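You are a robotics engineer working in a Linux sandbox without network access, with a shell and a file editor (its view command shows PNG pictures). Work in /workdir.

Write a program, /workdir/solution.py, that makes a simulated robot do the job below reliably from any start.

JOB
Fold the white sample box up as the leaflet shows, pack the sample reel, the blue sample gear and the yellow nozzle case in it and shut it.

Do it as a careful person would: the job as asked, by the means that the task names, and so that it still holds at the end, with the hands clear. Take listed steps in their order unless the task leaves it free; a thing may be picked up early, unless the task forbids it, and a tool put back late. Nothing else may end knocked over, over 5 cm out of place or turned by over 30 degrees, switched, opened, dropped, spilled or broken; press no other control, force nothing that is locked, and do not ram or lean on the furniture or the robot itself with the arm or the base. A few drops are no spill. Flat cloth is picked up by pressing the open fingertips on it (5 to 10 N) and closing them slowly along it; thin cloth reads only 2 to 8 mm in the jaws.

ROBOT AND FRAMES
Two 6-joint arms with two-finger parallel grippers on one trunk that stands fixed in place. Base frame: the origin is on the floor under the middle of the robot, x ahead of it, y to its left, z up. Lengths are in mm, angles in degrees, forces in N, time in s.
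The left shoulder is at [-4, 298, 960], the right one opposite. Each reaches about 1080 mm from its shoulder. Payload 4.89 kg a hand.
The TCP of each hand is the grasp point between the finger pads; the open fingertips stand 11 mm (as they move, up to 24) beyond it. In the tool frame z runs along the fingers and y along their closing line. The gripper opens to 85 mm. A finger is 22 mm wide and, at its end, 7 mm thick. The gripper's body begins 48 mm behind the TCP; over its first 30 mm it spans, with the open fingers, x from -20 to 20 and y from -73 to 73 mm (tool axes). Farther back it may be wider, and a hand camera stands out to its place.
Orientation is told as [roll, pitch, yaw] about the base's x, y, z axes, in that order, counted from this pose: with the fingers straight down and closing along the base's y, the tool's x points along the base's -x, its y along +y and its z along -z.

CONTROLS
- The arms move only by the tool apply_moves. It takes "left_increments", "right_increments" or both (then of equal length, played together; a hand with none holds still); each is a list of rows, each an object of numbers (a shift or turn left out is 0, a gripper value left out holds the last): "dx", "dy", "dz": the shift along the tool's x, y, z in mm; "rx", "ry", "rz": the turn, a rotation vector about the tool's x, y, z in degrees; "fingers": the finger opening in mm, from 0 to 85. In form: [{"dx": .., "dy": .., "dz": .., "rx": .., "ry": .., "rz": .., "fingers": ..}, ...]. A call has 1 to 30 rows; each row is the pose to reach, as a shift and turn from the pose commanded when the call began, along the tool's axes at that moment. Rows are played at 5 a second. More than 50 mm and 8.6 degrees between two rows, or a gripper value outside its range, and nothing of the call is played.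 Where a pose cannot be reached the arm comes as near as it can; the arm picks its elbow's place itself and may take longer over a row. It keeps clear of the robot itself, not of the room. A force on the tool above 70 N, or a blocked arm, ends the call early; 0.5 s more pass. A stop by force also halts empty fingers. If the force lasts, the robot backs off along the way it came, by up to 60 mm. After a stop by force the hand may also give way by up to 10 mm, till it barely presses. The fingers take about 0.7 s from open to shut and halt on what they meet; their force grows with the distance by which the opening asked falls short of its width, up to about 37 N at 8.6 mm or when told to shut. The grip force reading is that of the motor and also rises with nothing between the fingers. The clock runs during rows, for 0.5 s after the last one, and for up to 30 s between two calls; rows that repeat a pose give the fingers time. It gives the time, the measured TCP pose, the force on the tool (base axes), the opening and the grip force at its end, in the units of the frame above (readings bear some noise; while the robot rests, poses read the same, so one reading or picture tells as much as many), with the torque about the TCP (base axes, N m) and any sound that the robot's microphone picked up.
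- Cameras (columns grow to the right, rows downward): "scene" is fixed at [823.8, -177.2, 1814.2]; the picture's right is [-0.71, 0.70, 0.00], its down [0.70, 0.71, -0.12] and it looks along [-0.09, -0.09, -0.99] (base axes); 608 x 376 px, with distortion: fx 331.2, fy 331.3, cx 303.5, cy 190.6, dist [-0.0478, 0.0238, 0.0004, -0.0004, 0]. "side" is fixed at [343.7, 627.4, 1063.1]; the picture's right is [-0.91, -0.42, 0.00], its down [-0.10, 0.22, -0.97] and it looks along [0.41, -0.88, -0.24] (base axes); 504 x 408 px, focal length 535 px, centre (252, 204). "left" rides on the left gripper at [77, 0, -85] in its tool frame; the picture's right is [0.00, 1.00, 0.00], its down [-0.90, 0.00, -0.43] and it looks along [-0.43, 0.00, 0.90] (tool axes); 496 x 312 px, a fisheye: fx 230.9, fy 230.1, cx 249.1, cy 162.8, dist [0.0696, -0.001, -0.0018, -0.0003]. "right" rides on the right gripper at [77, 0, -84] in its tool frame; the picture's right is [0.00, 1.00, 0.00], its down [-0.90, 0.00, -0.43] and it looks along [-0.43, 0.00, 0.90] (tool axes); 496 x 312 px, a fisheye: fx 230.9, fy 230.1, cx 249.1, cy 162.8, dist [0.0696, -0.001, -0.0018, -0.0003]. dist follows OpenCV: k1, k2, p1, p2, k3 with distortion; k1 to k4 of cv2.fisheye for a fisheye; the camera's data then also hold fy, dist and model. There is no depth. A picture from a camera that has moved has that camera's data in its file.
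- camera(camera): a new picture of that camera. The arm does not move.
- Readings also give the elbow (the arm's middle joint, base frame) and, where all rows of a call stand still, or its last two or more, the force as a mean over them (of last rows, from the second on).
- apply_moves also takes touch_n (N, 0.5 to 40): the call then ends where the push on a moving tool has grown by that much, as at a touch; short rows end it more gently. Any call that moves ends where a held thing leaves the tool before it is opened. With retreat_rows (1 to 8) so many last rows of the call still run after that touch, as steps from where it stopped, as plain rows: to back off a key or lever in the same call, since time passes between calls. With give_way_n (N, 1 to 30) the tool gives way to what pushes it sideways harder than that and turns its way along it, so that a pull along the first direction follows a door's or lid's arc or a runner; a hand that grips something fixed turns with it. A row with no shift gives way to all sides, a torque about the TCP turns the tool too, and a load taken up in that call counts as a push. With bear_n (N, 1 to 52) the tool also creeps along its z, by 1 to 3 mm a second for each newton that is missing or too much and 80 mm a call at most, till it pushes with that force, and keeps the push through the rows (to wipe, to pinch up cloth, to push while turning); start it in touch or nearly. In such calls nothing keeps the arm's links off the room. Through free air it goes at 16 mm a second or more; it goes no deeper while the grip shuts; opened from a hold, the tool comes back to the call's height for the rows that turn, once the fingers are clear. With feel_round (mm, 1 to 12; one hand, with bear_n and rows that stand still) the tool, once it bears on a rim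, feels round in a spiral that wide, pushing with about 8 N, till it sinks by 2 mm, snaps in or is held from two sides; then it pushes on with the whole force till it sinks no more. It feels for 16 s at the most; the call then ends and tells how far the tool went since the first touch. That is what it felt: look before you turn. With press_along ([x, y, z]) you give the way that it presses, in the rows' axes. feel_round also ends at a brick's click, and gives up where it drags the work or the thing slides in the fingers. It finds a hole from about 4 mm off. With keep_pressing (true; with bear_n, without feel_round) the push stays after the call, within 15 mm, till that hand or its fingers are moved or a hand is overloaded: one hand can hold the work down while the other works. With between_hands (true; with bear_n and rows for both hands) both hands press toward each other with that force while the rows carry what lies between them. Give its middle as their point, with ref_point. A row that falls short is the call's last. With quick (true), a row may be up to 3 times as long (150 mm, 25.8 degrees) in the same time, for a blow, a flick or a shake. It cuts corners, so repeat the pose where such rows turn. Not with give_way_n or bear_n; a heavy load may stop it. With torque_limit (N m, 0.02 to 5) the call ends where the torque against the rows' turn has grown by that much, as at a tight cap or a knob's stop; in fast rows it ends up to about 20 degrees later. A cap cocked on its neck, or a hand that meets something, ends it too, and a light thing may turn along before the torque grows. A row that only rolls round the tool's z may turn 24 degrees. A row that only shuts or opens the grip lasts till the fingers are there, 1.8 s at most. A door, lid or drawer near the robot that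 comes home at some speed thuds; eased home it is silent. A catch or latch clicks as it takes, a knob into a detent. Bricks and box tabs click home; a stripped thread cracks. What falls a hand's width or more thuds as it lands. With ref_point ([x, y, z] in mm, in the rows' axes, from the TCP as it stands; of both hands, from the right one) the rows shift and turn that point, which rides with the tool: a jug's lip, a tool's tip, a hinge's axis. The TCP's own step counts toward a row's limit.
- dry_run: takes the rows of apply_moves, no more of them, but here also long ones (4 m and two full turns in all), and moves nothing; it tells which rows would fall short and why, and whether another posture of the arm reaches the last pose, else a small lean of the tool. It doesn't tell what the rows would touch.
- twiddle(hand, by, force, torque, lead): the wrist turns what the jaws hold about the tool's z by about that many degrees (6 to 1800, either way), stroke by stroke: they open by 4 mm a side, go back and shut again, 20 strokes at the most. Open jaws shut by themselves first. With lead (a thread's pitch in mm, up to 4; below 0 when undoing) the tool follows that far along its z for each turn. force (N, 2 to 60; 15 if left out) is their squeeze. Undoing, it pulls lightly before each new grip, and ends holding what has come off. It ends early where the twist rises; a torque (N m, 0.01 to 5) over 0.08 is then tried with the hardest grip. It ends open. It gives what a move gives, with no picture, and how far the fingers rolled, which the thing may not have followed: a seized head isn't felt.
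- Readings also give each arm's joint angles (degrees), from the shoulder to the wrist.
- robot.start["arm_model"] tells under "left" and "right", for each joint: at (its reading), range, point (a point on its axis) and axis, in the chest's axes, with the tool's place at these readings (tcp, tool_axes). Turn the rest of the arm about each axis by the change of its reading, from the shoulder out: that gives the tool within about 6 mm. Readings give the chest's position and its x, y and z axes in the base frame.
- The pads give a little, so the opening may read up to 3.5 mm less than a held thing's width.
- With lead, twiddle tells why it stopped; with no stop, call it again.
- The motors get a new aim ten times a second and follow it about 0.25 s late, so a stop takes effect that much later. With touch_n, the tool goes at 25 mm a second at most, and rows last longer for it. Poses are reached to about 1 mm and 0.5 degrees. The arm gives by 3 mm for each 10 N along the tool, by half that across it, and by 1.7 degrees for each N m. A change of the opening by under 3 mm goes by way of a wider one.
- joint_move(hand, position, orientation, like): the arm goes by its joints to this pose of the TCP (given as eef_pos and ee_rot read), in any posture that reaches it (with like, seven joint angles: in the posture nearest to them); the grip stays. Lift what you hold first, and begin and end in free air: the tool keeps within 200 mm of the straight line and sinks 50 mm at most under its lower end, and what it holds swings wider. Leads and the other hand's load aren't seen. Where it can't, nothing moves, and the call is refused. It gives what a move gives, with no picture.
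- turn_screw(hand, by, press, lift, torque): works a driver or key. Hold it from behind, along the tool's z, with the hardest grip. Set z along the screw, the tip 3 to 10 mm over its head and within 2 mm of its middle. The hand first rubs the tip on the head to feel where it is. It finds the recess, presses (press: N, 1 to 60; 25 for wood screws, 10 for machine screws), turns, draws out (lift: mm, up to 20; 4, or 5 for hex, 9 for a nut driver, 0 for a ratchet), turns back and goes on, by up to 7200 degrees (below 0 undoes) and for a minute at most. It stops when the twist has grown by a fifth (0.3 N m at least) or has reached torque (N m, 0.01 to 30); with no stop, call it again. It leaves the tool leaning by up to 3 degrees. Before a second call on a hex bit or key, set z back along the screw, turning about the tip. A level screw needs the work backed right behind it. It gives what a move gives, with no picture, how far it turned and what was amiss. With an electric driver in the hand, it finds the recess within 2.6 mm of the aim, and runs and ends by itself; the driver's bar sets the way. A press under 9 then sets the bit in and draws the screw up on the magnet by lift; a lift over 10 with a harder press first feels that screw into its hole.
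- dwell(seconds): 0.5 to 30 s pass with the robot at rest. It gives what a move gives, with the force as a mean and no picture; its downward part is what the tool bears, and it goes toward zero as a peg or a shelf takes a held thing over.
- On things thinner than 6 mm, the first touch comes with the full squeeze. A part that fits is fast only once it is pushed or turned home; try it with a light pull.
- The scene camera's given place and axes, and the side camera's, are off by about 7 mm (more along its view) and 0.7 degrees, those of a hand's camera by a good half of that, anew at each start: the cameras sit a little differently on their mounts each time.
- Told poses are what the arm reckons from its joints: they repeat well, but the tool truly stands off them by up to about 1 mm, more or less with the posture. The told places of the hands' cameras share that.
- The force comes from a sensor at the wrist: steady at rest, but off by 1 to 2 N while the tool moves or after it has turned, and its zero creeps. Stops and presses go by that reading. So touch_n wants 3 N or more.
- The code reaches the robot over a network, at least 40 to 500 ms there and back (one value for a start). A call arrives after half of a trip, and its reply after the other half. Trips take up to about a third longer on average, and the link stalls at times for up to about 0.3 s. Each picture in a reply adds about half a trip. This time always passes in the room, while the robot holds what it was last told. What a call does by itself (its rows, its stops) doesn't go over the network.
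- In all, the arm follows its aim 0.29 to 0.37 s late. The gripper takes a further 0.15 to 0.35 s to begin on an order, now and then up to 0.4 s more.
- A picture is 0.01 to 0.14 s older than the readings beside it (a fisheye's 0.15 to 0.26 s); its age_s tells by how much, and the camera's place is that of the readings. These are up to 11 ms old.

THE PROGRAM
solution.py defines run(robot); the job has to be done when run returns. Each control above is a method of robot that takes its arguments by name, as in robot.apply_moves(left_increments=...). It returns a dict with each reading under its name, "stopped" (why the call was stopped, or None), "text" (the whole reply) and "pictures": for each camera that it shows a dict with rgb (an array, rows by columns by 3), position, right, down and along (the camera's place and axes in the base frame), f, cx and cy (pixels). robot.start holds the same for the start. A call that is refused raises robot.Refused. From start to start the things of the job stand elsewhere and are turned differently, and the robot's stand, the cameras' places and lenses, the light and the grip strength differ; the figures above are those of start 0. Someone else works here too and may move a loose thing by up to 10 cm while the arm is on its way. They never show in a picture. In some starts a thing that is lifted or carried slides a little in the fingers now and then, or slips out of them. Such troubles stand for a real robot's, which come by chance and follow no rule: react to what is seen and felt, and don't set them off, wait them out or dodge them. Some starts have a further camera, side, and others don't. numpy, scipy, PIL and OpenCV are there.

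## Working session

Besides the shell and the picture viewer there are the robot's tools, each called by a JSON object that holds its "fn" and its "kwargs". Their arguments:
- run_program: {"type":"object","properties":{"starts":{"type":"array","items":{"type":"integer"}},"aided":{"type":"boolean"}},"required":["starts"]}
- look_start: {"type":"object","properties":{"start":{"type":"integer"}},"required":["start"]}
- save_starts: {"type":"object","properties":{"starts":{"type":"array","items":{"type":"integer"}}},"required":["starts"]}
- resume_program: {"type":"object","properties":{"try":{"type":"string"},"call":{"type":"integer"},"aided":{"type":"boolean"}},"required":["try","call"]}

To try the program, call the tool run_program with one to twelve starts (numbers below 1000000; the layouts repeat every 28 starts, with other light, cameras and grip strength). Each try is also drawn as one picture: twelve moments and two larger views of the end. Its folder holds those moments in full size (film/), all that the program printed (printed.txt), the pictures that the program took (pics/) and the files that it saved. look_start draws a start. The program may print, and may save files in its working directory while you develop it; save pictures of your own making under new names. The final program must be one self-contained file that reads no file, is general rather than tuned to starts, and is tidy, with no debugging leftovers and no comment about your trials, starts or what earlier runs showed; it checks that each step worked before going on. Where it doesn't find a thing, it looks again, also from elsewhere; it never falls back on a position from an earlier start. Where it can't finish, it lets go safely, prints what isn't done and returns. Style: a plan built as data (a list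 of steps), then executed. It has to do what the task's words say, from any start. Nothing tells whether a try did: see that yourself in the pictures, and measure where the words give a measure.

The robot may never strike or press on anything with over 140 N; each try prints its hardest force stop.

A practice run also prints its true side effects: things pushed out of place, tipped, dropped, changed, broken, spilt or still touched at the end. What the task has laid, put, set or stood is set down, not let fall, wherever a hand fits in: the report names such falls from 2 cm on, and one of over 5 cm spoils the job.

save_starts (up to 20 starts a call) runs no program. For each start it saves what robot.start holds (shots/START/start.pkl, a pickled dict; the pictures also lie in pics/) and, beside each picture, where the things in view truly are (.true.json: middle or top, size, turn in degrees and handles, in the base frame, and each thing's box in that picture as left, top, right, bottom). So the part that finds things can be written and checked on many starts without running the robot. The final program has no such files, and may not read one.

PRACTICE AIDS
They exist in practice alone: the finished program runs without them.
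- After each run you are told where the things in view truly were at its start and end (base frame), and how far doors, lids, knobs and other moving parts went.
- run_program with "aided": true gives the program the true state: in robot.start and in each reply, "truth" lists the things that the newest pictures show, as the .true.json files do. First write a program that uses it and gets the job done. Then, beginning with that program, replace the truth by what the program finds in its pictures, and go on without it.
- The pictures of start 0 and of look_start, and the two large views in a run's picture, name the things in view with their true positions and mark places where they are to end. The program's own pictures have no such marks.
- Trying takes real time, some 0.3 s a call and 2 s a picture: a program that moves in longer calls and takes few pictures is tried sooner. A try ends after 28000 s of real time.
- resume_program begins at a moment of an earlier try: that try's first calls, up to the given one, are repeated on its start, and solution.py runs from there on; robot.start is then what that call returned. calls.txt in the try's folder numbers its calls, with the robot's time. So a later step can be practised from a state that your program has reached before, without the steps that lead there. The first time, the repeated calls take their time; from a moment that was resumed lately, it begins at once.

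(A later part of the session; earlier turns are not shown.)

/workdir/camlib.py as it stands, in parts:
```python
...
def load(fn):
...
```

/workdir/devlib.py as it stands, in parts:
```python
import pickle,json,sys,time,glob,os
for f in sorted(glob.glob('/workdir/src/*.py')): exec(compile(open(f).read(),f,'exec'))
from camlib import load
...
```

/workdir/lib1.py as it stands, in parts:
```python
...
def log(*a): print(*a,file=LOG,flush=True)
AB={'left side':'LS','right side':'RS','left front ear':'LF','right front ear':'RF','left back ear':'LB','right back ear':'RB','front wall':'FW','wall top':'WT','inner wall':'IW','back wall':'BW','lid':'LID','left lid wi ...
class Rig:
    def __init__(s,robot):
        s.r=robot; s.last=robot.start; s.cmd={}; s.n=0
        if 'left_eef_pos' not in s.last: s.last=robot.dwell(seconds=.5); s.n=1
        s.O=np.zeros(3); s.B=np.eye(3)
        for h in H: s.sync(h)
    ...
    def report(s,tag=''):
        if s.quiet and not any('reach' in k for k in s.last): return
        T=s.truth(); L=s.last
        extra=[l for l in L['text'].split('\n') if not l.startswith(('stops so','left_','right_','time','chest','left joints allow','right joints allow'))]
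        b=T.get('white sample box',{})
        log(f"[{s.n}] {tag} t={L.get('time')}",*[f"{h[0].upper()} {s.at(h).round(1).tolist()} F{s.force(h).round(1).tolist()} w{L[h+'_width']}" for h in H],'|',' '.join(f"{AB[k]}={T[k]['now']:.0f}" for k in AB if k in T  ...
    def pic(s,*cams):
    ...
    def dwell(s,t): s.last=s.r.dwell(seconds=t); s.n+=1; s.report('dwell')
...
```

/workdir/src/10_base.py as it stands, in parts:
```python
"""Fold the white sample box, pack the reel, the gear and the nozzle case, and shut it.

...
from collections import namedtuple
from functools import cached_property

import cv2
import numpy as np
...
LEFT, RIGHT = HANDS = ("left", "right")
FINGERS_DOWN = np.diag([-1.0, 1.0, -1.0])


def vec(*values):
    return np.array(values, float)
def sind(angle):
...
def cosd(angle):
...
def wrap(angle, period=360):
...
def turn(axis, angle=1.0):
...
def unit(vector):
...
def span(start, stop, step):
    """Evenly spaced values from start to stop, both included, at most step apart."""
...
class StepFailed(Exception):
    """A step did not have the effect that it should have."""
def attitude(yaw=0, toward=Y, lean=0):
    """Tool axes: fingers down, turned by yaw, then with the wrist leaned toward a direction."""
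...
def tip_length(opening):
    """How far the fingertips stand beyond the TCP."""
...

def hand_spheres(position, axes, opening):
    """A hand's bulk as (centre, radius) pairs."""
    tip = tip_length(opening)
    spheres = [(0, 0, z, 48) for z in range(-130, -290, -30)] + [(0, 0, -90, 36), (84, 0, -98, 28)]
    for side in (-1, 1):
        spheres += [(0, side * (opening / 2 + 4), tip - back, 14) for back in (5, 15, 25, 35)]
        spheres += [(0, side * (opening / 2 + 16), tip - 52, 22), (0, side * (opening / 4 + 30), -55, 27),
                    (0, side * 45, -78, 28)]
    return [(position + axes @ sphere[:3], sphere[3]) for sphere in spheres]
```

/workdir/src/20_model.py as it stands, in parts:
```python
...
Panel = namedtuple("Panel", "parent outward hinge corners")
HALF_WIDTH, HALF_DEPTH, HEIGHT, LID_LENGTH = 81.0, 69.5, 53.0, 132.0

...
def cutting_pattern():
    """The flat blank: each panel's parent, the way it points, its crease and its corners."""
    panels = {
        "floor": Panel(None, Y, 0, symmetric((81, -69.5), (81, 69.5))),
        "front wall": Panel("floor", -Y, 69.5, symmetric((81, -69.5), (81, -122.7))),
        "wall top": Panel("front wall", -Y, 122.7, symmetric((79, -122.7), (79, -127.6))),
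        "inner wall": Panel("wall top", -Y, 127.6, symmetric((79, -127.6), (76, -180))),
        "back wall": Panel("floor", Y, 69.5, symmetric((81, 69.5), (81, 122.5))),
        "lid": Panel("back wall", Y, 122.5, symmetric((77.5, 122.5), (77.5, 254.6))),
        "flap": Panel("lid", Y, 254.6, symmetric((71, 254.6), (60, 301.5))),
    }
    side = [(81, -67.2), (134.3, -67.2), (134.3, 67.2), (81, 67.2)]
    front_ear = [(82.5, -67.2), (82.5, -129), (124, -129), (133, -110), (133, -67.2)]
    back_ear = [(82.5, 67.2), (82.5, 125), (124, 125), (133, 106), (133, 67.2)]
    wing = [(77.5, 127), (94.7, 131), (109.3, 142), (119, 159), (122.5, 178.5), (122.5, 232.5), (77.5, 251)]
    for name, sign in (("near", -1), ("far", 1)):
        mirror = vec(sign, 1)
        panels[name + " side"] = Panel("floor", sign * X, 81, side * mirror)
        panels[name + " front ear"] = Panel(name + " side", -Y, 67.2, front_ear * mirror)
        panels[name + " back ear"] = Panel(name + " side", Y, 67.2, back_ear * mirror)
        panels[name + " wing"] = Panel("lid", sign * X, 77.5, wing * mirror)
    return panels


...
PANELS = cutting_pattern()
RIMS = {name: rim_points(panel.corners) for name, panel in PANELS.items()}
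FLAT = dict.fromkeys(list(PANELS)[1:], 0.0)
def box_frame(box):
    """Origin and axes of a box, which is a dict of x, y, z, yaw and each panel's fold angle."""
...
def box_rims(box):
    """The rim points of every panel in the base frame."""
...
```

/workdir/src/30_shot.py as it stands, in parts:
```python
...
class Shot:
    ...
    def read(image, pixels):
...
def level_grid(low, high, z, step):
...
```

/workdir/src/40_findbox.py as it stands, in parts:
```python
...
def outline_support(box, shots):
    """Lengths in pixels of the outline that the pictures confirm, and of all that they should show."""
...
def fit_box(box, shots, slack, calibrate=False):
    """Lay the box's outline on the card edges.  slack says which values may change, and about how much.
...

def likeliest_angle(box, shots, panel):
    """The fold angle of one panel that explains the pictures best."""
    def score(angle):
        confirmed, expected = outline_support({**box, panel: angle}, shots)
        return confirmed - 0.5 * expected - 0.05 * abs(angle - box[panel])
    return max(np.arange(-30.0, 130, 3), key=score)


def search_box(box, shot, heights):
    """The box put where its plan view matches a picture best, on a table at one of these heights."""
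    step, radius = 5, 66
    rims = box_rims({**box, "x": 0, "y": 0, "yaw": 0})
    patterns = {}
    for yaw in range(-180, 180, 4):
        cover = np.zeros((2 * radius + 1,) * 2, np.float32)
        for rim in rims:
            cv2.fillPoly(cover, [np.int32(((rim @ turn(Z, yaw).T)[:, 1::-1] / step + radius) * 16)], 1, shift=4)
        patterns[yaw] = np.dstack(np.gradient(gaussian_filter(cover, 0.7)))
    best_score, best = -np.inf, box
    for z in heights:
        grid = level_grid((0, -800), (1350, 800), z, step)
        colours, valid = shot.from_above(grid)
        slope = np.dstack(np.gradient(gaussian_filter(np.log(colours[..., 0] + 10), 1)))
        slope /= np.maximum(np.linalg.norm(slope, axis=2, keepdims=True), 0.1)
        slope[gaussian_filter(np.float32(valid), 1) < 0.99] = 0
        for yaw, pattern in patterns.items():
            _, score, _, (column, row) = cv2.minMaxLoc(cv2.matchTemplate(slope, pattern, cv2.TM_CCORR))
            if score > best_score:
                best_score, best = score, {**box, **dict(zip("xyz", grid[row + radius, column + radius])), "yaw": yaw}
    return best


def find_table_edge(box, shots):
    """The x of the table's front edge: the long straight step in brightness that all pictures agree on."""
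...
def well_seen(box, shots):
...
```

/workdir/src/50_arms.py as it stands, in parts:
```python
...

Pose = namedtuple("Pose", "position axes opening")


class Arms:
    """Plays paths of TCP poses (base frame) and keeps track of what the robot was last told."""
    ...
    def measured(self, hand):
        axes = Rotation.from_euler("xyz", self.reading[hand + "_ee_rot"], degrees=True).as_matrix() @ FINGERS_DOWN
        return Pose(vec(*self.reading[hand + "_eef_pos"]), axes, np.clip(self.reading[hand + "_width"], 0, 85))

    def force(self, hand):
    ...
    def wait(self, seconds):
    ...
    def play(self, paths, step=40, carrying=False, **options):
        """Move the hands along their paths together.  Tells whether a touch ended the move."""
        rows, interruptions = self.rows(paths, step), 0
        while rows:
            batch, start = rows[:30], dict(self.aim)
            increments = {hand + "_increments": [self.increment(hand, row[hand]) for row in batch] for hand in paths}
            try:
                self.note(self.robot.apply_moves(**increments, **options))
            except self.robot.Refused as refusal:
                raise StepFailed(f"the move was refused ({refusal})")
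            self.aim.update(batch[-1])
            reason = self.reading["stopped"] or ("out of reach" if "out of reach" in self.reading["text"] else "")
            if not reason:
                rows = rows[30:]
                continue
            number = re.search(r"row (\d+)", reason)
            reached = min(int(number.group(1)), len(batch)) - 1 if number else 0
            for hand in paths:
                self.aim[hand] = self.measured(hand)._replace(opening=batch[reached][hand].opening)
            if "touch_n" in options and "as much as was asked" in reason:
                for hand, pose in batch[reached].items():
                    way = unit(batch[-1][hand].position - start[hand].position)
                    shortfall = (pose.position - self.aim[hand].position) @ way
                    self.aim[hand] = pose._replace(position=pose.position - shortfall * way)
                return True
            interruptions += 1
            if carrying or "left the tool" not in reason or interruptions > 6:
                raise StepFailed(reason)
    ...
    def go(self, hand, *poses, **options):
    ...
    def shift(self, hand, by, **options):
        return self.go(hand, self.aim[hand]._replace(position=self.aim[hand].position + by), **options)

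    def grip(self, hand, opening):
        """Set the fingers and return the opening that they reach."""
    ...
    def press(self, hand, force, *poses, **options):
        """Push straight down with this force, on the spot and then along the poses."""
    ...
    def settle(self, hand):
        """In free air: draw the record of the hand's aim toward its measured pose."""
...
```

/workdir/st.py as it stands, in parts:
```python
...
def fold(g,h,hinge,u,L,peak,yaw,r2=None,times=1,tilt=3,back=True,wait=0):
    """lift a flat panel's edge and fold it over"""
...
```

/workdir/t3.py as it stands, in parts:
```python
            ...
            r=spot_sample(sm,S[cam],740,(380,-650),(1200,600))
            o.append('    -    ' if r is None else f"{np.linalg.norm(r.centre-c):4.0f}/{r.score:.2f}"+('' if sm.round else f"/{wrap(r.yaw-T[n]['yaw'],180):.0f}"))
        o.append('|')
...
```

View /workdir/v/a.png

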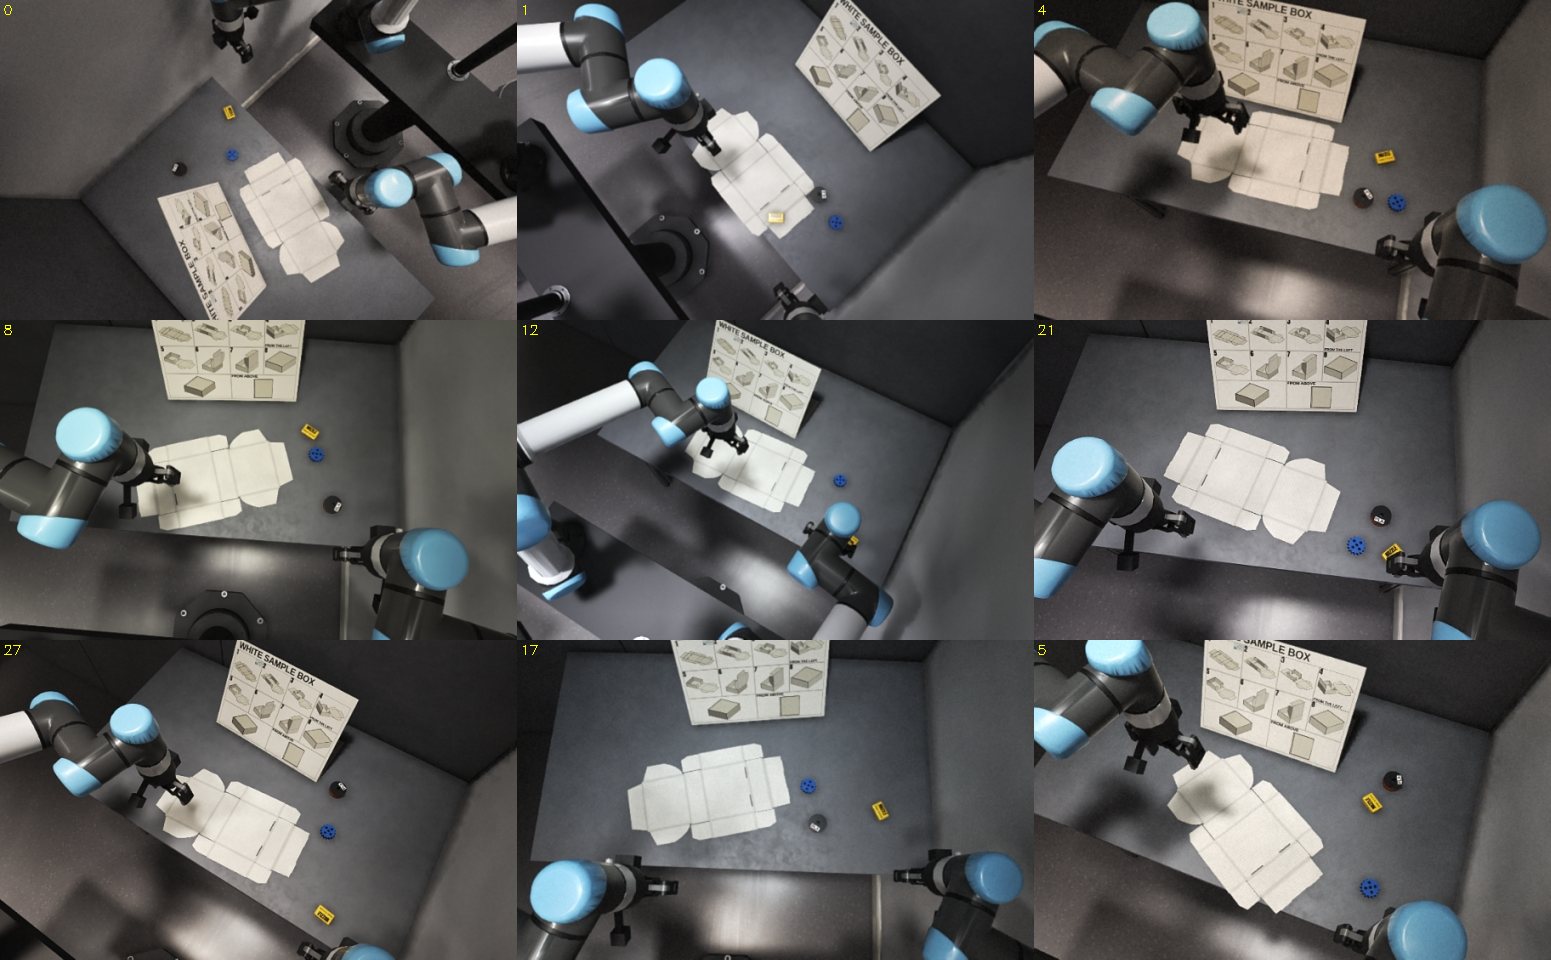

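```bash
cd /workdir; cat > src/60_job.py <<'E'
# ---------------------------------------------------------------- the work place

Hold = namedtuple("Hold", "hand y axes watch_y")
UPRIGHT = attitude()
OTHER = {LEFT: RIGHT, RIGHT: LEFT}
ASIDE = {LEFT: 480, RIGHT: -200}     # the base y at which a hand waits
VIEW_HEIGHT = 195
EDGE_TO_BOX = 100                    # the near side and wing stand out over the table's edge
WORK_Y = 75                          # both arms reach all of the box here
FREE_DEPTH = 260                     # farther from the table's edge, the leaflet may be in the way
CORNER = 11                          # half the width of a fingertip


class Job:
    """What is known of the box, the table and the samples, and the moves that all steps share."""

    def __init__(self, robot):
        self.arms = Arms(robot)
        self.box = None
        self.edge = None
        self.holding = None
        self.samples = {}

    def to_base(self, point):
        origin, axes = box_frame(self.box)
        return origin + axes @ point

    def to_box(self, point):
        origin, axes = box_frame(self.box)
        return (point - origin) @ axes

    def pose(self, point, axes=UPRIGHT, opening=0, at=(0, 0)):
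        """The pose that puts the spot at (tool x, y) of the fingertips on a point of the box frame."""
        return tip_pose(self.to_base(point), box_frame(self.box)[1] @ axes, opening, at)

    def tip(self, hand, at=(0, 0)):
        return self.to_box(tip_of(self.arms.measured(hand), at))

    def rise(self, hand, height, **options):
        if self.tip(hand)[2] < height - 5:
            self.arms.shift(hand, (height - self.tip(hand)[2]) * Z, step=25, **options)
        self.arms.settle(hand)

    def travel(self, hand, goal, height=100, **options):
        """Go to a pose through free air, with the fingertips at least this high on the way."""
        self.rise(hand, height, **options)
        start = self.arms.aim[hand]
        above = shifted(goal, max(self.box["z"] + height - tip_of(goal)[2], 0) * Z)
        detour = [shifted(pose, min(self.edge + FREE_DEPTH - pose.position[0], 0) * X) for pose in (start, above)]
        far = abs(goal.position[1] - start.position[1]) > 60
        self.arms.go(hand, *(detour if far else ()), above, goal, **options)
        self.arms.settle(hand)

    def hover(self, hand, x, y):
        self.travel(hand, tip_pose(vec(x, y, self.box["z"] + VIEW_HEIGHT), UPRIGHT, 0))

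    def stand_by(self, hand):
        self.hover(hand, self.edge + EDGE_TO_BOX, ASIDE[hand])

    def match_box(self, guess, shots, panels):
        """The box as the pictures show it, starting from a guess; None if they do not bear that out."""
        def slack(box):
            return {"x": 10, "y": 10, "yaw": 3, **{name: 3 for name in FLAT if box[name]}}
        box = fit_box(guess, shots, slack(guess))
        if panels:
            box = likeliest_angles(box, shots, panels)
            box = fit_box({**guess, **{key: box[key] for key in ("x", "y", "yaw", *panels)}}, shots, slack(box))
        return box if well_seen(box, shots) else None

    def look(self, hand, y, *panels):
        """Measure from above where the box lies and how far these panels are folded."""
        for _ in range(3):
            viewpoint = self.to_base(y * Y)
            self.hover(hand, *viewpoint[:2])
            shots = self.arms.shoot(hand)
            box = self.match_box(self.box, shots, panels)
            for shot in [] if box else self.arms.shoot("scene") + shots:
                guess = fit_box(search_box(self.box, shot, [self.box["z"]]), [shot], {"x": 20, "y": 20, "yaw": 5})
                box = box or self.match_box(guess, shots, panels)
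            if box is None:
                break
            self.box.update({key: box[key] for key in ("x", "y", "yaw", *panels)})
            if np.linalg.norm(self.to_base(y * Y) - viewpoint) < 25:
                return
        raise StepFailed("the box does not look as it should")

    def confirm(self, hand, y, angles, tolerance):
        """Check by sight that the panels stand at about these angles."""
        self.box.update(angles)
        self.look(hand, y, *angles)
        for panel, angle in angles.items():
            if abs(self.box[panel] - angle) > tolerance:
                raise StepFailed(f"the {panel} stands at {self.box[panel]:.0f} degrees instead of about {angle}")

    def let_go(self):
        if self.holding:
            hand, self.holding = self.holding.hand, None
            self.arms.shift(hand, 35 * Z)
            self.arms.settle(hand)
            self.stand_by(hand)

    def hold(self, hold):
        """See that the box is pinned to the table in this way.  Returns the free hand."""
        hand, free = hold.hand, OTHER[hold.hand]
        if self.holding is hold and self.arms.force(hand)[2] > 15:
            return free
        self.let_go()
        self.stand_by(free)
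        self.travel(hand, self.pose((0, hold.y, 85), hold.axes))
        self.look(free, hold.watch_y)
        self.arms.go(hand, self.pose((0, hold.y, 75), hold.axes))
        self.arms.shift(hand, -85 * Z, step=5, touch_n=4)
        if self.tip(hand)[2] > 12:
            raise StepFailed("the holding hand met something above the card")
        self.arms.press(hand, 30, keep_pressing=True)
        self.look(free, hold.watch_y)
        if np.linalg.norm(self.tip(hand)[:2] - (0, hold.y)) > 10:
            raise StepFailed("the box is not held at the right spot")
        self.holding = hold
        return free


E
cat > src/65_samples.py <<'E'
# ---------------------------------------------------------------- handling the samples

RIGHT_ARM_BASE = vec(60, -420, 0)
UPRIGHT_REACH = 895                  # beyond this the wrist has to lean toward the arm's base
CARRY_HEIGHT = 30
SURVEY_SPOTS = [(130, -330), (250, -400), (20, -350), (150, -80)]    # depth from the table's edge, base y


def survey(job, samples):
    """Look over the table, from one place after another, till these samples are seen clearly."""
    found = {}
    for depth, y in SURVEY_SPOTS:
        job.hover(RIGHT, job.edge + depth, y)
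        for shot, sample in product(job.arms.shoot(RIGHT, "scene"), samples):
            seen = spot_sample(sample, shot, job.box["z"], (job.edge - 20, -680), (job.edge + 650, 350))
            if seen and (sample not in found or seen.score > found[sample].score):
                found[sample] = seen
        if all(sample in found and found[sample].score > 0.8 for sample in samples):
            break
    job.samples.update(found)
    for sample in samples:
        if sample not in found:
            raise StepFailed(f"the {sample.name} is nowhere to be seen")


def grasp_pose(job, sample):
    """A grip across the sample's width, clear of the other samples, with the hand camera on the open side."""
    seen = job.samples[sample]
    x, y = seen.centre[:2]
    handy = np.degrees(np.arctan2(y, x - 300))
    others = [other.centre for kind, other in job.samples.items() if kind is not sample]

    def room(yaw):
        fingers = [seen.centre + side * (sample.width / 2 + 18) * turn(Z, yaw) @ Y for side in (-1, 1)]
        return min([60] + [np.linalg.norm(finger - other) for finger, other in product(fingers, others)])

    if sample.round:
        yaw = max(range(-100, 41, 10), key=lambda yaw: room(yaw) - 0.1 * abs(yaw))
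    else:
        yaw = handy + wrap(seen.yaw - handy, 180)
    inward = RIGHT_ARM_BASE - vec(x, y, 0)
    lean = np.clip((np.linalg.norm(inward) - UPRIGHT_REACH) / 3.5, 0, 40)
    return tip_pose(vec(x, y, job.box["z"] + 3 + CORNER * sind(lean)), attitude(yaw, unit(inward), lean), sample.width)


def pick_up(job, sample):
    """Look at the sample from close by, grip it and lift it a little."""
    arms, opening = job.arms, sample.width + 26
    for _ in range(5):
        expected, grasp = job.samples[sample], grasp_pose(job, sample)
        job.travel(RIGHT, shifted(grasp, 105 * Z + 35 * grasp.axes[:, 0])._replace(opening=80))
        seen = spot_sample(sample, arms.shoot(RIGHT)[0], job.box["z"], expected.centre - 150, expected.centre + 150)
        if seen is None:
            survey(job, [sample])
            continue
        job.samples[sample] = seen
        if np.linalg.norm(seen.centre - expected.centre) < 12:
            break
    else:
        raise StepFailed(f"the {sample.name} cannot be made out from close by")
    grasp = grasp_pose(job, sample)._replace(opening=opening)
    job.travel(RIGHT, shifted(grasp, 65 * Z))
    arms.go(RIGHT, grasp, step=5, touch_n=4)
    if arms.measured(RIGHT).position[2] > grasp.position[2] + 5:
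        raise StepFailed(f"the fingers met something on the way down to the {sample.name}")
    if abs(arms.grip(RIGHT, 0) - sample.width) > 4:
        raise StepFailed(f"the {sample.name} is not squarely in the fingers")
    job.rise(RIGHT, CARRY_HEIGHT, carrying=True)


def set_down(job, sample):
    """Lower the held sample till it stands, let go and draw the hand out."""
    arms = job.arms
    if not arms.shift(RIGHT, -(job.tip(RIGHT)[2] + 12) * Z, step=3, touch_n=3, carrying=True):
        raise StepFailed(f"the {sample.name} found nothing to stand on")
    arms.grip(RIGHT, sample.width + 9)
    job.rise(RIGHT, 100)


def park(job, sample):
    """Put the held sample on a free spot that is easy to reach."""
    others = [other.centre for kind, other in job.samples.items() if kind is not sample]
    obstacles = np.concatenate([others, *box_rims(job.box)])
    spots = level_grid((job.edge + 80, -450), (job.edge + 241, -249), job.box["z"], 20).reshape(-1, 3)
    spot = max(spots, key=lambda spot: np.linalg.norm(obstacles - spot, axis=1).min())
    job.travel(RIGHT, tip_pose(spot + CARRY_HEIGHT * Z, job.arms.aim[RIGHT].axes, 0), CARRY_HEIGHT,
               step=25, carrying=True)
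    set_down(job, sample)
    job.samples[sample] = job.samples[sample]._replace(centre=spot + sample.height / 2 * Z)


E
cat > src/70_prepare.py <<'E'
# ---------------------------------------------------------------- steps: getting ready

BLANK_MIDDLE = vec(0, 55, 0)


def find_blank(job):
    """Find the flat blank and the table's edge, from other places if need be."""
    arms = job.arms
    slack = {"x": 20, "y": 20, "z": 30, "yaw": 5}
    for spread in (0, 150, 150):
        if spread:
            arms.shift(LEFT, vec(0, spread, 30))
        shots = arms.shoot("scene", *HANDS)
        for shot in shots:
            box = fit_box(search_box({**FLAT, "z": 0}, shot, span(615, 890, 25)), [shot], slack)
            if well_seen(box, [shot]):
                job.box = fit_box(box, shots, slack, calibrate=True)
                job.edge = find_table_edge(job.box, shots)
                return
    raise StepFailed("the flat box is nowhere to be seen")


def work_place(job):
    return vec(job.edge + EDGE_TO_BOX, WORK_Y, job.box["z"])


def at_work_place(job):
    x, y, _ = box_frame(job.box)[0] - work_place(job)
    return abs(x) < 10 and abs(y) < 25 and abs(wrap(job.box["yaw"])) < 3


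def slide_way(job, middle):
    """Where a point of the box goes on the way to the work place, and how far the box has turned there."""
    twist = -wrap(job.box["yaw"])
    end = work_place(job) + middle
    pivot = end - X * (20 if abs(twist) > 45 else 0)
    return [(job.to_base(middle), 0), (pivot, 0), (pivot, twist / 2), (pivot, twist), (end, twist)]


def in_the_way(job, sample):
    """Whether the sample lies on the blank or where the blank is going to slide."""
    way = [np.r_[point, angle] for point, angle in slide_way(job, BLANK_MIDDLE)]
    hull = cv2.convexHull(np.float32(np.concatenate(list(RIMS.values())) - BLANK_MIDDLE)[:, :2].copy())
    for *point, angle in np.concatenate([np.linspace(a, b, 20) for a, b in zip(way, way[1:])]):
        x, y, _ = (job.samples[sample].centre - point) @ turn(Z, job.box["yaw"] + angle)
        if cv2.pointPolygonTest(hull, (x, y), True) > -(sample.length / 2 + 6):
            return True
    return False


def clear_the_way(job):
    job.stand_by(LEFT)
    for _ in range(len(SAMPLES) + 2):
        survey(job, SAMPLES)
        obstacle = next((sample for sample in SAMPLES if in_the_way(job, sample)), None)
        if obstacle is None:
            return
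        pick_up(job, obstacle)
        park(job, obstacle)
    raise StepFailed("a sample still lies in the blank's way")


def slide_box(job, middle=BLANK_MIDDLE, opening=80):
    """Press the open fingers on the card and slide it to the work place."""
    arms = job.arms
    job.stand_by(LEFT)
    job.look(RIGHT, middle[1])
    for _ in range(4):
        yaw = wrap(job.box["yaw"]) / 2
        job.travel(RIGHT, tip_pose(job.to_base(middle + 70 * Z), attitude(yaw), opening))
        if not arms.shift(RIGHT, -95 * Z, step=4, touch_n=3):
            raise StepFailed("the fingers did not reach the card")
        touch = arms.aim[RIGHT]
        job.box["z"] = tip_of(arms.measured(RIGHT))[2] - CARD
        way = slide_way(job, middle)
        arms.press(RIGHT, 12, *[Pose(touch.position + point - way[0][0], attitude(yaw + angle), opening)
                                for point, angle in way], step=15)
        arms.shift(RIGHT, 35 * Z)
        arms.settle(RIGHT)
        job.box.update(zip("xyz", work_place(job)), yaw=0.0)
        job.look(RIGHT, middle[1])
        if at_work_place(job):
            return
    raise StepFailed("the box does not follow the fingers")


def calibrate_cameras(job):
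    """See the blank from several sides with each hand, and correct the cameras' mounts till the views agree."""
    shots = []
    for hand in (RIGHT, LEFT):
        for yaw in (80, 0, -80):
            job.travel(hand, job.pose(BLANK_MIDDLE + VIEW_HEIGHT * Z, attitude(yaw)))
            shots += job.arms.shoot(hand)
        job.stand_by(hand)
    shots += job.arms.shoot("scene")
    job.box = fit_box(job.box, shots, {"x": 10, "y": 10, "yaw": 3}, calibrate=True)
    if not all(well_seen(job.box, [shot]) for shot in shots):
        raise StepFailed("the views of the blank do not agree")


E
cat > src/75_fold.py <<'E'
# ---------------------------------------------------------------- steps: folding

RIGHT_ON_FLOOR = Hold(RIGHT, -30, attitude(90, -Y, 35), watch_y=100)
LEFT_ON_FLOOR = Hold(LEFT, 10, attitude(-90, Y, 35), watch_y=-100)
RIGHT_ON_LID = Hold(RIGHT, 140, attitude(90, -Y, 25), watch_y=270)
SETTING_TIME = 10                    # seconds that a crease is held so that it keeps its bend

Fold = namedtuple("Fold", "panel hold along length yaw peak rest seconds")


def feel_edge(job, hand, place, outward, length, z):
    """Creep along the table toward a panel's edge till it pushes back."""
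    arms = job.arms
    before, outward = arms.force(hand), box_frame(job.box)[1] @ outward
    arms.go(hand, place(length + 5, z), place(length + 2, z))
    for radius in np.arange(length, length - 6, -1.5):
        arms.go(hand, *[place(radius, z)] * 3)
        if (arms.force(hand) - before) @ (outward - 0.6 * Z) > 2.5:
            break


def fold_panel(job, fold):
    """Lift a panel by its edge with the side of the shut fingers, and bend it past the angle that it is to keep."""
    arms, panel, hand = job.arms, PANELS[fold.panel], job.hold(fold.hold)
    outward, length = panel.outward, fold.length
    axes = attitude(fold.yaw, -outward, 3)
    corner = (-CORNER * np.sign(axes[:, 0] @ outward), 0)
    crease = outward * panel.hinge + fold.along * Y

    def place(radius, height):
        return job.pose(crease + radius * outward + height * Z, axes, at=corner)

    def lift(angle):
        radius = length - 2 - 0.08 * angle
        return place(radius * cosd(angle), z + radius * sind(angle))

    def push(angle):
        radius = length - 11
        return place(radius * cosd(angle) + sind(angle) - 2, 0.5 + radius * sind(angle) - cosd(angle))

    z, begin = -1.5, np.clip(job.box[fold.panel] - 12, 0, 55)
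    job.travel(hand, place(length + 6, 6 + length * sind(begin)))
    if begin == 0:
        arms.go(hand, place(length + 6, -3), step=2, touch_n=3)
        z = max(job.tip(hand, corner)[2] - 1, -2.5)
        feel_edge(job, hand, place, outward, length, z)
        crease = crease + outward * ((job.tip(hand, corner) - crease) @ outward - length)
    arms.go(hand, *map(lift, span(begin + 5, 60, 5)))
    arms.go(hand, *map(push, span(70, fold.peak, 10)))
    arms.wait(fold.seconds)
    arms.go(hand, *map(push, span(fold.peak, 70, 15)), place(length + 6, 45))
    job.confirm(hand, fold.hold.watch_y, {fold.panel: fold.rest}, 15)


def fold_ear(job, ear, hold, peak, radius):
    """Swing an ear of an upright side inward with the shut fingers."""
    hand = job.hold(hold)
    along, across = PANELS[ear].outward, PANELS[PANELS[ear].parent].outward

    def behind(angle, z=22):
        ahead = -cosd(angle) * across - sind(angle) * along
        point = 82 * across + PANELS[ear].hinge * along + radius * (cosd(angle) * along - sind(angle) * across)
        return job.pose(point - ahead * (1 + np.abs(ahead) @ (CORNER, 7, 0)) + z * Z)

    job.travel(hand, behind(-55))
    job.arms.go(hand, *map(behind, span(-40, peak, 10)), step=25)
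    job.arms.go(hand, *map(behind, span(peak, 75, 15)), behind(75, 77), step=25)
    job.box[PANELS[ear].parent] = 81
    job.confirm(hand, hold.watch_y, {ear: 85}, 35)


def square_sides(job, hand):
    """Nudge both sides upright, so that the front ears lie low enough for the inner wall to pass."""
    for across in (-X, X):
        def beside(distance, z=38):
            return job.pose(across * (distance + CORNER) + vec(0, -40, z))
        job.travel(hand, beside(100), 75)
        job.arms.go(hand, beside(76), step=3, touch_n=3)
        job.arms.go(hand, beside(95), beside(95, 75))
    job.box.update({"near side": 88, "far side": 88})


def on_inner_wall(front, inner, distance, gap):
    """A point just outside the inner wall, with the front wall and the inner wall folded this far."""
    legs = (58, front), (distance, front + inner), (gap, front + inner - 90)
    return -HALF_DEPTH * Y + sum(length * vec(0, -cosd(angle), sind(angle)) for length, angle in legs)


def raise_front_wall(job):
    """Push on the raised inner wall so that it takes the front wall up with it."""
    arms, hand = job.arms, job.hold(LEFT_ON_FLOOR)
    square_sides(job, hand)

    def place(point):
        return job.pose(point, attitude(90, -Y, 3), at=(-CORNER, 0))

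    def push(front, inner):
        return place(on_inner_wall(front, inner, 21, 1) - 0.5 * Z)

    job.travel(hand, place((0, -178, 42)))
    arms.go(hand, place((0, -175, 20)), place((0, -128, 20)), step=10)
    arms.go(hand, *[push(front, np.interp(front, (0, 30, 70), (98, 95, 78))) for front in span(6, 84, 6)])
    arms.go(hand, *[push(84, inner) for inner in (85, 92, 100)])
    arms.go(hand, push(84, 75), push(65, 60), push(45, 45), place((0, -140, 62)), step=10)
    job.confirm(hand, LEFT_ON_FLOOR.watch_y, {"front wall": 44, "inner wall": 43}, 25)


def roll_inner_wall(job):
    """With one finger of the open right hand, roll the inner wall over the ears and down, till both walls
    are between the fingers."""
    arms = job.arms

    def push(front, inner):
        point = on_inner_wall(front, inner, 24, 2.5) + vec(0, 0.5, -1.4)
        return job.pose(point, attitude(0, -Y, 15), 38, at=(0, 24))

    def straddle(z, opening, lean):
        return job.pose((0, -HALF_DEPTH - 1, z), attitude(0, -Y, lean), opening, at=(0, -opening / 2))

    job.travel(RIGHT, shifted(push(40, 50), -30 * box_frame(job.box)[1][:, 1]))
    arms.go(RIGHT, *[push(front, np.interp(front, (40, 85), (50, 72))) for front in span(40, 85, 5)], step=8)
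    strokes = [push(*angles) for angles in ((85, 85), (85, 97), (88, 107), (90, 117), (90, 125))]
    strokes += [straddle(*place) for place in ((32, 30, 10), (26, 26, 6), (22, 20, 2), (22, 12, 0), (22, 7, 0))]
    before = arms.force(RIGHT)
    for pose in strokes:
        arms.go(RIGHT, pose, pose, step=4)
        if (arms.force(RIGHT) - before)[2] > 20:
            raise StepFailed("the inner wall is caught on the ears")
    arms.grip(RIGHT, 18)


def lock_front_wall(job):
    """Roll the inner wall in, pinch the double wall and press on its top till the tabs click into their slots."""
    arms = job.arms
    square_sides(job, job.hold(LEFT_ON_FLOOR))
    roll_inner_wall(job)
    arms.go(RIGHT, job.pose((-38, -67.3, 26), attitude(0, -X, 18), 18), step=8)
    arms.grip(RIGHT, 6)
    job.let_go()
    pressing = attitude(-178, X, 10)
    job.travel(LEFT, job.pose((60, 120, 110), attitude(-90)))
    job.travel(LEFT, job.pose((60, 80, 110), pressing))
    arms.go(LEFT, job.pose((40, -66, 68), pressing, at=(CORNER, 0)))
    arms.shift(LEFT, -25 * Z, step=5, touch_n=4)
    arms.press(LEFT, 28, keep_pressing=True)
    arms.grip(RIGHT, 0)
    arms.grip(RIGHT, 16)
    arms.wait(5)
    arms.shift(LEFT, 35 * Z)
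    job.travel(LEFT, job.pose((60, 120, 110), attitude(-90)))
    job.stand_by(LEFT)
    job.box.update({"wall top": 87, "inner wall": 93, "near front ear": 90, "far front ear": 90})
    job.confirm(RIGHT, 0, {"front wall": 90}, 12)
    if not arms.clicks:
        raise StepFailed("the tabs did not click into their slots")


def on_lid(back, lid, distance, gap=1):
    """A point just outside the lid, with the back wall and the lid folded this far."""
    legs = (HEIGHT, back), (distance, back + lid), (gap, back + lid - 90)
    return vec(0, HALF_DEPTH, 0.5) + sum(length * vec(0, cosd(angle), sind(angle)) for length, angle in legs)


def behind_lid(job, back, lid, distance=112, lean=55):
    return job.pose(on_lid(back, lid, distance), attitude(-90, Y, lean), at=(-CORNER, 0))


def raise_back_wall(job):
    """Tip the tray by its front wall, get the left fingers under the lid and swing the back wall upright."""
    arms = job.arms
    job.stand_by(LEFT)
    job.let_go()
    job.look(RIGHT, 0)

    def pinch(tilt, opening, z=28):
        return job.pose(vec(0, -70, 0) + turn(X, tilt) @ (0, 3, z), turn(X, tilt) @ UPRIGHT, opening)

    job.travel(RIGHT, pinch(0, 30, 65))
    if arms.go(RIGHT, pinch(0, 30), step=5, touch_n=4) or not 3 < arms.grip(RIGHT, 0) < 10:
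        raise StepFailed("the front wall is not between the fingers")
    job.travel(LEFT, behind_lid(job, 10, 0, 190))
    arms.go(RIGHT, *[pinch(tilt, 0) for tilt in span(4, 20, 4)], carrying=True)
    arms.go(LEFT, behind_lid(job, 14, 0, 100), step=20)
    arms.play({LEFT: [behind_lid(job, 16 + 19 * share, 0, 102 + 10 * share) for share in span(0, 1, 0.25)],
               RIGHT: [pinch(16 - 16 * share, 0) for share in span(0, 1, 0.25)]})
    arms.go(LEFT, *[behind_lid(job, back, 8) for back in span(40, 90, 5)])
    arms.wait(SETTING_TIME)
    arms.go(LEFT, *[behind_lid(job, back, 0) for back in span(85, 25, 5)], behind_lid(job, 25, 0, 190))
    arms.grip(RIGHT, 30)
    job.stand_by(LEFT)
    job.confirm(RIGHT, 0, {"back wall": 40}, 12)


E
cat > src/80_pack.py <<'E'
# ---------------------------------------------------------------- steps: packing and shutting

def lies_in_box(job, sample, shot):
    centre = job.to_base(0 * Y)
    seen = spot_sample(sample, shot, job.box["z"] + CARD, centre - 110, centre + 110)
    return seen is not None and np.all(np.abs(job.to_box(seen.centre)[:2]) < (HALF_WIDTH, HALF_DEPTH))


def pack(job, sample, x, y, yaw):
    """Set a sample down at a place on the box's floor."""
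    job.look(RIGHT, 0)
    survey(job, [sample])
    pick_up(job, sample)
    if job.arms.aim[RIGHT].axes[2, 2] > -cosd(3):
        park(job, sample)
        pick_up(job, sample)
    job.travel(RIGHT, job.pose((x, -130, CARRY_HEIGHT), attitude(yaw)), CARRY_HEIGHT, step=25, carrying=True)
    job.travel(RIGHT, job.pose((x, y, HEIGHT + 10), attitude(yaw)), HEIGHT + 10, step=25, carrying=True)
    set_down(job, sample)
    del job.samples[sample]
    job.look(RIGHT, 0)
    if not lies_in_box(job, sample, job.arms.shoot(RIGHT)[0]):
        raise StepFailed(f"the {sample.name} is not in the box")


def bend_lid_over(job):
    """While the right fingers back the box, raise the lid and roll it forward over its crease."""
    arms = job.arms

    def backing(y):
        return job.pose((0, y, 45), attitude(90, -Y, 50), at=(-CORNER, 0))

    job.travel(RIGHT, backing(-95))
    arms.go(RIGHT, backing(-HALF_DEPTH), step=5)
    job.travel(LEFT, behind_lid(job, 22, 0, 190))
    arms.go(LEFT, *[behind_lid(job, back, 3) for back in span(22, 85, 5)])
    arms.go(LEFT, behind_lid(job, 84, 0, 16, 40), behind_lid(job, 90, 0, 16, 40), step=10)
    arms.go(LEFT, *[behind_lid(job, 91, lid, 16, 36) for lid in span(8, 55, 4)])
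    arms.press(LEFT, 18, keep_pressing=True)
    arms.wait(5)
    arms.go(RIGHT, backing(-110))


def tuck_flap(job):
    """Push the flap inward and down, so that its edge enters behind the front wall."""
    def place(point):
        return job.pose(point, attitude(90, -Y, 20), at=(-CORNER, 0))

    def on_flap(lid, flap, gap=1):
        angle = 90 + lid + flap
        return place(on_lid(90, lid, LID_LENGTH, 0) + turn(X, angle) @ (0, 28, -gap))

    job.arms.go(RIGHT, place((0, -110, 150)), on_flap(54, 60, 25))
    for angles in (54, 62), (56, 72), (58, 82), (60, 92), (62, 102), (64, 110), (66, 110), (70, 106), (74, 102):
        job.arms.go(RIGHT, on_flap(*angles), step=5)
    job.arms.go(RIGHT, place((0, -75, 75)), place((0, -75, 125)), place((0, -25, 125)), step=15)


def shut_lid(job):
    arms = job.arms
    job.look(RIGHT, 0, "back wall")
    bend_lid_over(job)
    tuck_flap(job)
    arms.go(RIGHT, job.pose((0, -40, HEIGHT), attitude(90)), step=5, touch_n=12)
    arms.wait(SETTING_TIME)
    arms.shift(LEFT, 35 * Z)
    job.stand_by(LEFT)
    job.box.update({"back wall": 90, "flap": 90})
    job.confirm(RIGHT, -130, {"lid": 90}, 5)
    job.stand_by(RIGHT)


E
cat > src/90_plan.py <<'E'
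# ---------------------------------------------------------------- the plan

Step = namedtuple("Step", "what action arguments", defaults=[()])
ATTEMPTS = 3

PLAN = [
    Step("find the blank", find_blank),
    Step("take the samples out of the blank's way", clear_the_way),
    Step("slide the blank to the work place", slide_box),
    Step("calibrate the cameras", calibrate_cameras),
    Step("fold up the near side", fold_panel, [Fold("near side", RIGHT_ON_FLOOR, 20, 53.3, 0, 152, 89, SETTING_TIME)]),
    Step("fold up the far side", fold_panel, [Fold("far side", RIGHT_ON_FLOOR, 20, 53.3, 0, 152, 89, SETTING_TIME)]),
    Step("fold in the far back ear", fold_ear, ["far back ear", RIGHT_ON_FLOOR, 168, 45]),
    Step("fold in the near back ear", fold_ear, ["near back ear", RIGHT_ON_FLOOR, 168, 45]),
    Step("fold in the far front ear", fold_ear, ["far front ear", LEFT_ON_FLOOR, 165, 48]),
    Step("fold in the near front ear", fold_ear, ["near front ear", LEFT_ON_FLOOR, 165, 48]),
    Step("lift the inner wall", fold_panel, [Fold("inner wall", LEFT_ON_FLOOR, 0, 52, 90, 100, 43, 0.5)]),
    Step("raise the front wall", raise_front_wall),
    Step("lock the front wall", lock_front_wall),
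    Step("crease the flap", fold_panel, [Fold("flap", RIGHT_ON_LID, 0, 47, -90, 100, 60, SETTING_TIME)]),
    Step("crease the near wing", fold_panel, [Fold("near wing", RIGHT_ON_LID, 212, 45, 0, 158, 93, SETTING_TIME)]),
    Step("crease the far wing", fold_panel, [Fold("far wing", RIGHT_ON_LID, 212, 45, 0, 158, 93, SETTING_TIME)]),
    Step("raise the back wall", raise_back_wall),
    Step("pack the reel", pack, [REEL, -11, -26, -90]),
    Step("pack the gear", pack, [GEAR, -11, 30, 90]),
    Step("pack the nozzle case", pack, [CASE, 43, 5, 0]),
    Step("shut the lid", shut_lid),
]


def back_off(job):
    arms = job.arms
    job.holding = None
    for hand in HANDS if job.box else ():
        if job.tip(hand)[2] < VIEW_HEIGHT - 20:
            if arms.measured(hand).opening > arms.aim[hand].opening + 2:
                arms.grip(hand, min(arms.measured(hand).opening + 10, 85))
            arms.shift(hand, -50 * arms.aim[hand].axes[:, 2], step=15)
            arms.settle(hand)
    for hand in HANDS if job.box else ():
        job.stand_by(hand)


def carry_out(job, step):
    for _ in range(ATTEMPTS):
        try:
            step.action(job, *step.arguments)
            return True
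        except StepFailed as failure:
            print(f"Could not {step.what}: {failure}")
            back_off(job)
    return False


def run(robot):
    job = Job(robot)
    for number, step in enumerate(PLAN):
        if not carry_out(job, step):
            print("Not done: " + "; ".join(step.what for step in PLAN[number:]))
            return
    print("The box is folded, packed and shut.")
E
python - <<'E'
import re
def sub(f,a,b):
    s=open(f).read(); assert a in s,(f,a); open(f,'w').write(s.replace(a,b))
sub('src/10_base.py',"from functools import cached_property\n","from functools import cached_property\nfrom itertools import product\n")
sub('src/10_base.py',"FINGERS_DOWN = np.diag([-1.0, 1.0, -1.0])\n",'FINGERS_DOWN = np.diag([-1.0, 1.0, -1.0])\nPose = namedtuple("Pose", "position axes opening")\n')
sub('src/50_arms.py','Pose = namedtuple("Pose", "position axes opening")\n\n\n','')
sub('src/10_base.py',"def hand_spheres(",'''def tip_pose(point, axes, opening, at=(0, 0)):
    """The pose that puts the spot at (tool x, y) of the fingertips on a point."""
    return Pose(point - axes @ (*at, tip_length(opening)), axes, opening)


def tip_of(pose, at=(0, 0)):
    return pose.position + pose.axes @ (*at, tip_length(pose.opening))


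def shifted(pose, by):
    return pose._replace(position=pose.position + by)


def hand_spheres(''')
sub('src/50_arms.py',"self.aim[hand]._replace(position=self.aim[hand].position + by)","shifted(self.aim[hand], by)")
sub('src/20_model.py',"HALF_WIDTH, HALF_DEPTH, HEIGHT, LID_LENGTH = 81.0, 69.5, 53.0, 132.0","HALF_WIDTH, HALF_DEPTH, HEIGHT, LID_LENGTH, CARD = 81.0, 69.5, 53.0, 132.0, 0.3")
s=open('src/40_findbox.py').read()
a=s.index('def likeliest_angle'); b=s.index('def search_box')
s=s[:a]+'''def likeliest_angles(box, shots, panels):
    """The box with those fold angles of these panels that explain the pictures best."""
    def score(trial):
        confirmed, expected = outline_support(trial, shots)
        return confirmed - 0.5 * expected - 0.05 * sum(abs(trial[panel] - box[panel]) for panel in panels)
    angles = product(np.arange(-6.0, 121, 3 * len(panels)), repeat=len(panels))
    return max([box] + [{**box, **dict(zip(panels, choice))} for choice in angles], key=score)


'''+s[b:]
open('src/40_findbox.py','w').write(s)
E
cat > dev.py <<'E'
# dev wrapper: execs src/*.py, logs truth vs estimate, checkpoints job state for resume
import glob,pickle,os,time,sys
for _f in sorted(glob.glob('/workdir/src/*.py')): exec(compile(open(_f).read(),_f,'exec'))
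AB={'left side':'near side','right side':'far side','left front ear':'near front ear','right front ear':'far front ear','left back ear':'near back ear','right back ear':'far back ear','front wall':'front wall','wall top':'wall top','inner wall':'inner wall','back wall':'back wall','lid':'lid','left lid wing':'near wing','right lid wing':'far wing','lid flap':'flap'}
SH=dict(zip(AB.values(),'LS RS LF RF LB RB FW WT IW BW LID LW RW FL'.split()))
class G: job=None; T={}; n=0; ang={}; log=None
def log(*a):
    print(*a,file=G.log,flush=True)
def true_box():
    T=G.T; b=T.get('white sample box')
    if not b: return None
    M={'left side':(-81,0),'right side':(81,0),'front wall':(0,-69.5),'back wall':(0,69.5)}
    A=[(0,0)]+[M[k] for k in M if k in T]; B=[b['centre'][:2]]+[T[k]['pivot'][:2] for k in M if k in T]
    if 'lid' in T and 'back wall' in T and abs(T['back wall']['now'])<3 and abs(T['lid']['now'])<3:
        A+=[(0,122.5),(0,188.7)];B+=[T['lid']['pivot'][:2],T['lid']['centre'][:2]]
    A=np.array(A)@[1,1j];B=np.array(B)@[1,1j]
    a=np.angle(np.sum((B-B.mean())*np.conj(A-A.mean()))) if len(A)>2 else np.radians(b['yaw']); o=B.mean()-A.mean()*np.exp(1j*a)
    return {**FLAT,**G.ang,'x':o.real,'y':o.imag,'z':740,'yaw':np.degrees(a)}
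class Proxy:
    def __init__(s,r): s.r=r; s.start=r.start; s.Refused=r.Refused
    def __getattr__(s,k):
        def call(**kw):
            L=getattr(s.r,k)(**kw); G.n+=1; ch=[]
            if 'truth' in L:
                G.T={t['name'].replace('white sample box ',''):t for t in L['truth']}
                for n,m in AB.items():
                    if n in G.T:
                        v=G.T[n]['now']
                        if abs(v-G.shown.get(m,0))>1.6: ch.append(f"{SH[m]}={v:.0f}"); G.shown[m]=v
                        G.ang[m]=v
                for n,t in G.T.items():
                    if n not in AB and 'centre' in t:
                        v=np.r_[t['centre'],t.get('yaw',0) if 'box' in n or 'case' in n else 0,t.get('tilt',0)]
                        if np.abs(v-G.shown.get(n,0)).max()>1.6: ch.append(n.split()[-1]+str(v.round().astype(int).tolist()).replace(' ','')); G.shown[n]=v
            if k!='camera':
                f=sys._getframe(1); names=[]
                while f and f.f_code.co_name not in('carry_out','run'):
                    if f.f_code.co_name not in('play','go','shift') and 'src' in f.f_code.co_filename: names.append(f.f_code.co_name+(':%d'%f.f_lineno if f.f_code.co_filename[13]>'6' or '65' in f.f_code.co_filename else ''))
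                    f=f.f_back
                j=G.job; o=[]
                for h in HANDS:
                    if h+'_increments' in kw or (k=='dwell' and kw['seconds']>1):
                        R=Rotation.from_euler('xyz',L[h+'_ee_rot'],degrees=True).as_matrix()@FINGERS_DOWN; p=vec(*L[h+'_eef_pos'])+R[:,2]*24.2
                        if j.box: p=j.to_box(p)
                        o.append(f"{h[0].upper()}{p.round(1).tolist()}F{np.round(L[h+'_force'],1).tolist()}w{L[h+'_width']}".replace(' ',''))
                extra=[l.replace('the force on the tool changed by as much as was asked','TOUCH')[:45 if 'as was asked' in l else 140] for l in L['text'].split('\n') if not l.startswith(('stops so','left_','right_','time','chest','left joints allow','right joints allow'))]
                quiet=names and (names[0] in('travel','rise') or 'shoot' in names) and not ch and not extra
                log('.' if quiet else '',f"[{G.n}]",'<'.join(names[:2]),*o,'|',*ch,*extra); G.t=L.get('time')
            return L
        return call
_shoot=Arms.shoot
def shoot(s,*c):
    S=_shoot(s,*c); G.shots=S
    pickle.dump(dict(shots=[(x.name,x.picture,x.mount.copy(),x.hands) for x in S],box=G.job.box and dict(G.job.box),true=true_box(),T=G.T,edge=G.job.edge),open(f'shot{G.n:04d}.pkl','wb')); return S
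Arms.shoot=shoot
def cmp(box,panels=()):
    t=true_box()
    if not t: return ' '.join(f"{SH.get(k,k)}={box[k]:.1f}" for k in('x','y','z','yaw',*panels))
    return 'err '+' '.join(f"{k}{wrap(box[k]-t[k]):+.1f}" for k in('x','y','z','yaw'))+' '+' '.join(f"{SH[k]}={box[k]:.0f}({t[k]:.0f})" for k in panels)
_match=Job.match_box
def match(s,guess,shots,panels):
    b=_match(s,guess,shots,panels)
    if b: c,e=outline_support(b,shots); log(f' LOOK {G.n} {shots[0].name} {c:.0f}/{e:.0f}',cmp(b,panels))
    else: log(f' LOOK {G.n} failed')
    return b
Job.match_box=match
_spot=spot_sample
def spot_sample(sample,shot,*a):
    r=_spot(sample,shot,*a); t=next((t for n,t in G.T.items() if n.endswith(sample.name)),None)
    log('. SPOT',G.n,sample.name,shot.name,r and (f"{r.score:.2f}",(r.centre-(t['centre'] if t else 0)).round(1).tolist(),None if sample.round else wrap(r.yaw-(t['yaw'] if t else 0),180))); return r
def run(robot,resume=None,first=0,last=99,attempts=None):
    global ATTEMPTS
    if attempts: ATTEMPTS=attempts
    G.log=open('log.txt','a'); G.n=0; G.shown={}; G.ang={}; G.T={}; G.t=0
    P=Proxy(robot)
    if 'left_eef_pos' not in P.start: P.start=robot.dwell(seconds=.5); G.n=1
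    job=G.job=Job(P)
    if resume:
        d=pickle.load(open(glob.glob(f'/workdir/runs/{resume}_*/step{first}.pkl')[0],'rb')); G.n+=d.pop('n')
        job.arms.mounts=d.pop('mounts'); job.arms.clicks=d.pop('clicks'); job.arms.aim={h:Pose(*p) for h,p in d.pop('aim').items()}
        job.samples={SAMPLES[i]:Sighting(*s) for i,s in d.pop('samples').items()}; h=d.pop('holding'); job.holding=h and globals()[h]; job.__dict__.update(d)
    for i,step in list(enumerate(PLAN))[first:last+1]:
        d={k:v for k,v in job.__dict__.items() if k not in('arms',)}
        d.update(n=G.n,mounts=job.arms.mounts,clicks=job.arms.clicks,aim={h:tuple(p) for h,p in job.arms.aim.items()},samples={SAMPLES.index(k):tuple(v) for k,v in job.samples.items()},holding=next((k for k,v in globals().items() if job.holding and v is job.holding),None))
        pickle.dump(d,open(f'step{i}.pkl','wb'))
        log(f'STEP {i} call {G.n} t={G.t} {step.what}',cmp(job.box) if job.box and i<5 else '',' '.join(f"{SH[k]}={v:.0f}" for k,v in G.ang.items() if abs(v)>1.5) if i in(10,12,16,20) else '')
        if i==last: break
        if not carry_out(job,step): log('FAILED',step.what); print('FAILED',i); return
    log('END',G.n,G.t,' '.join(f"{SH[k]}={v:.0f}" for k,v in G.ang.items() if abs(v)>1.5))
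E
cat > mk <<'E'
#!/bin/bash
# mk "args" : dev solution ; mk final : the real one
if [ "$1" = final ]; then cat /workdir/src/*.py > /workdir/solution.py; else
cat > /workdir/solution.py <<F
import sys
sys.path.insert(0,'/workdir')
import dev
def run(robot): dev.run(robot,$1)
F
fi
E
cat > lg <<'E'
#!/bin/bash
# lg run [from step] [to step] : log without quiet lines
d=$(ls -d /workdir/runs/$1_*/); awk -v a=${2:-0} -v b=${3:-99} '/^STEP/{s=$2} s>=a&&s<=b' $d/log.txt | grep -v '^\.' | cut -c1-${W:-220}
E
chmod +x mk lg; ./mk "attempts=1"; python -c "import dev"
```

```text
(no output)
```

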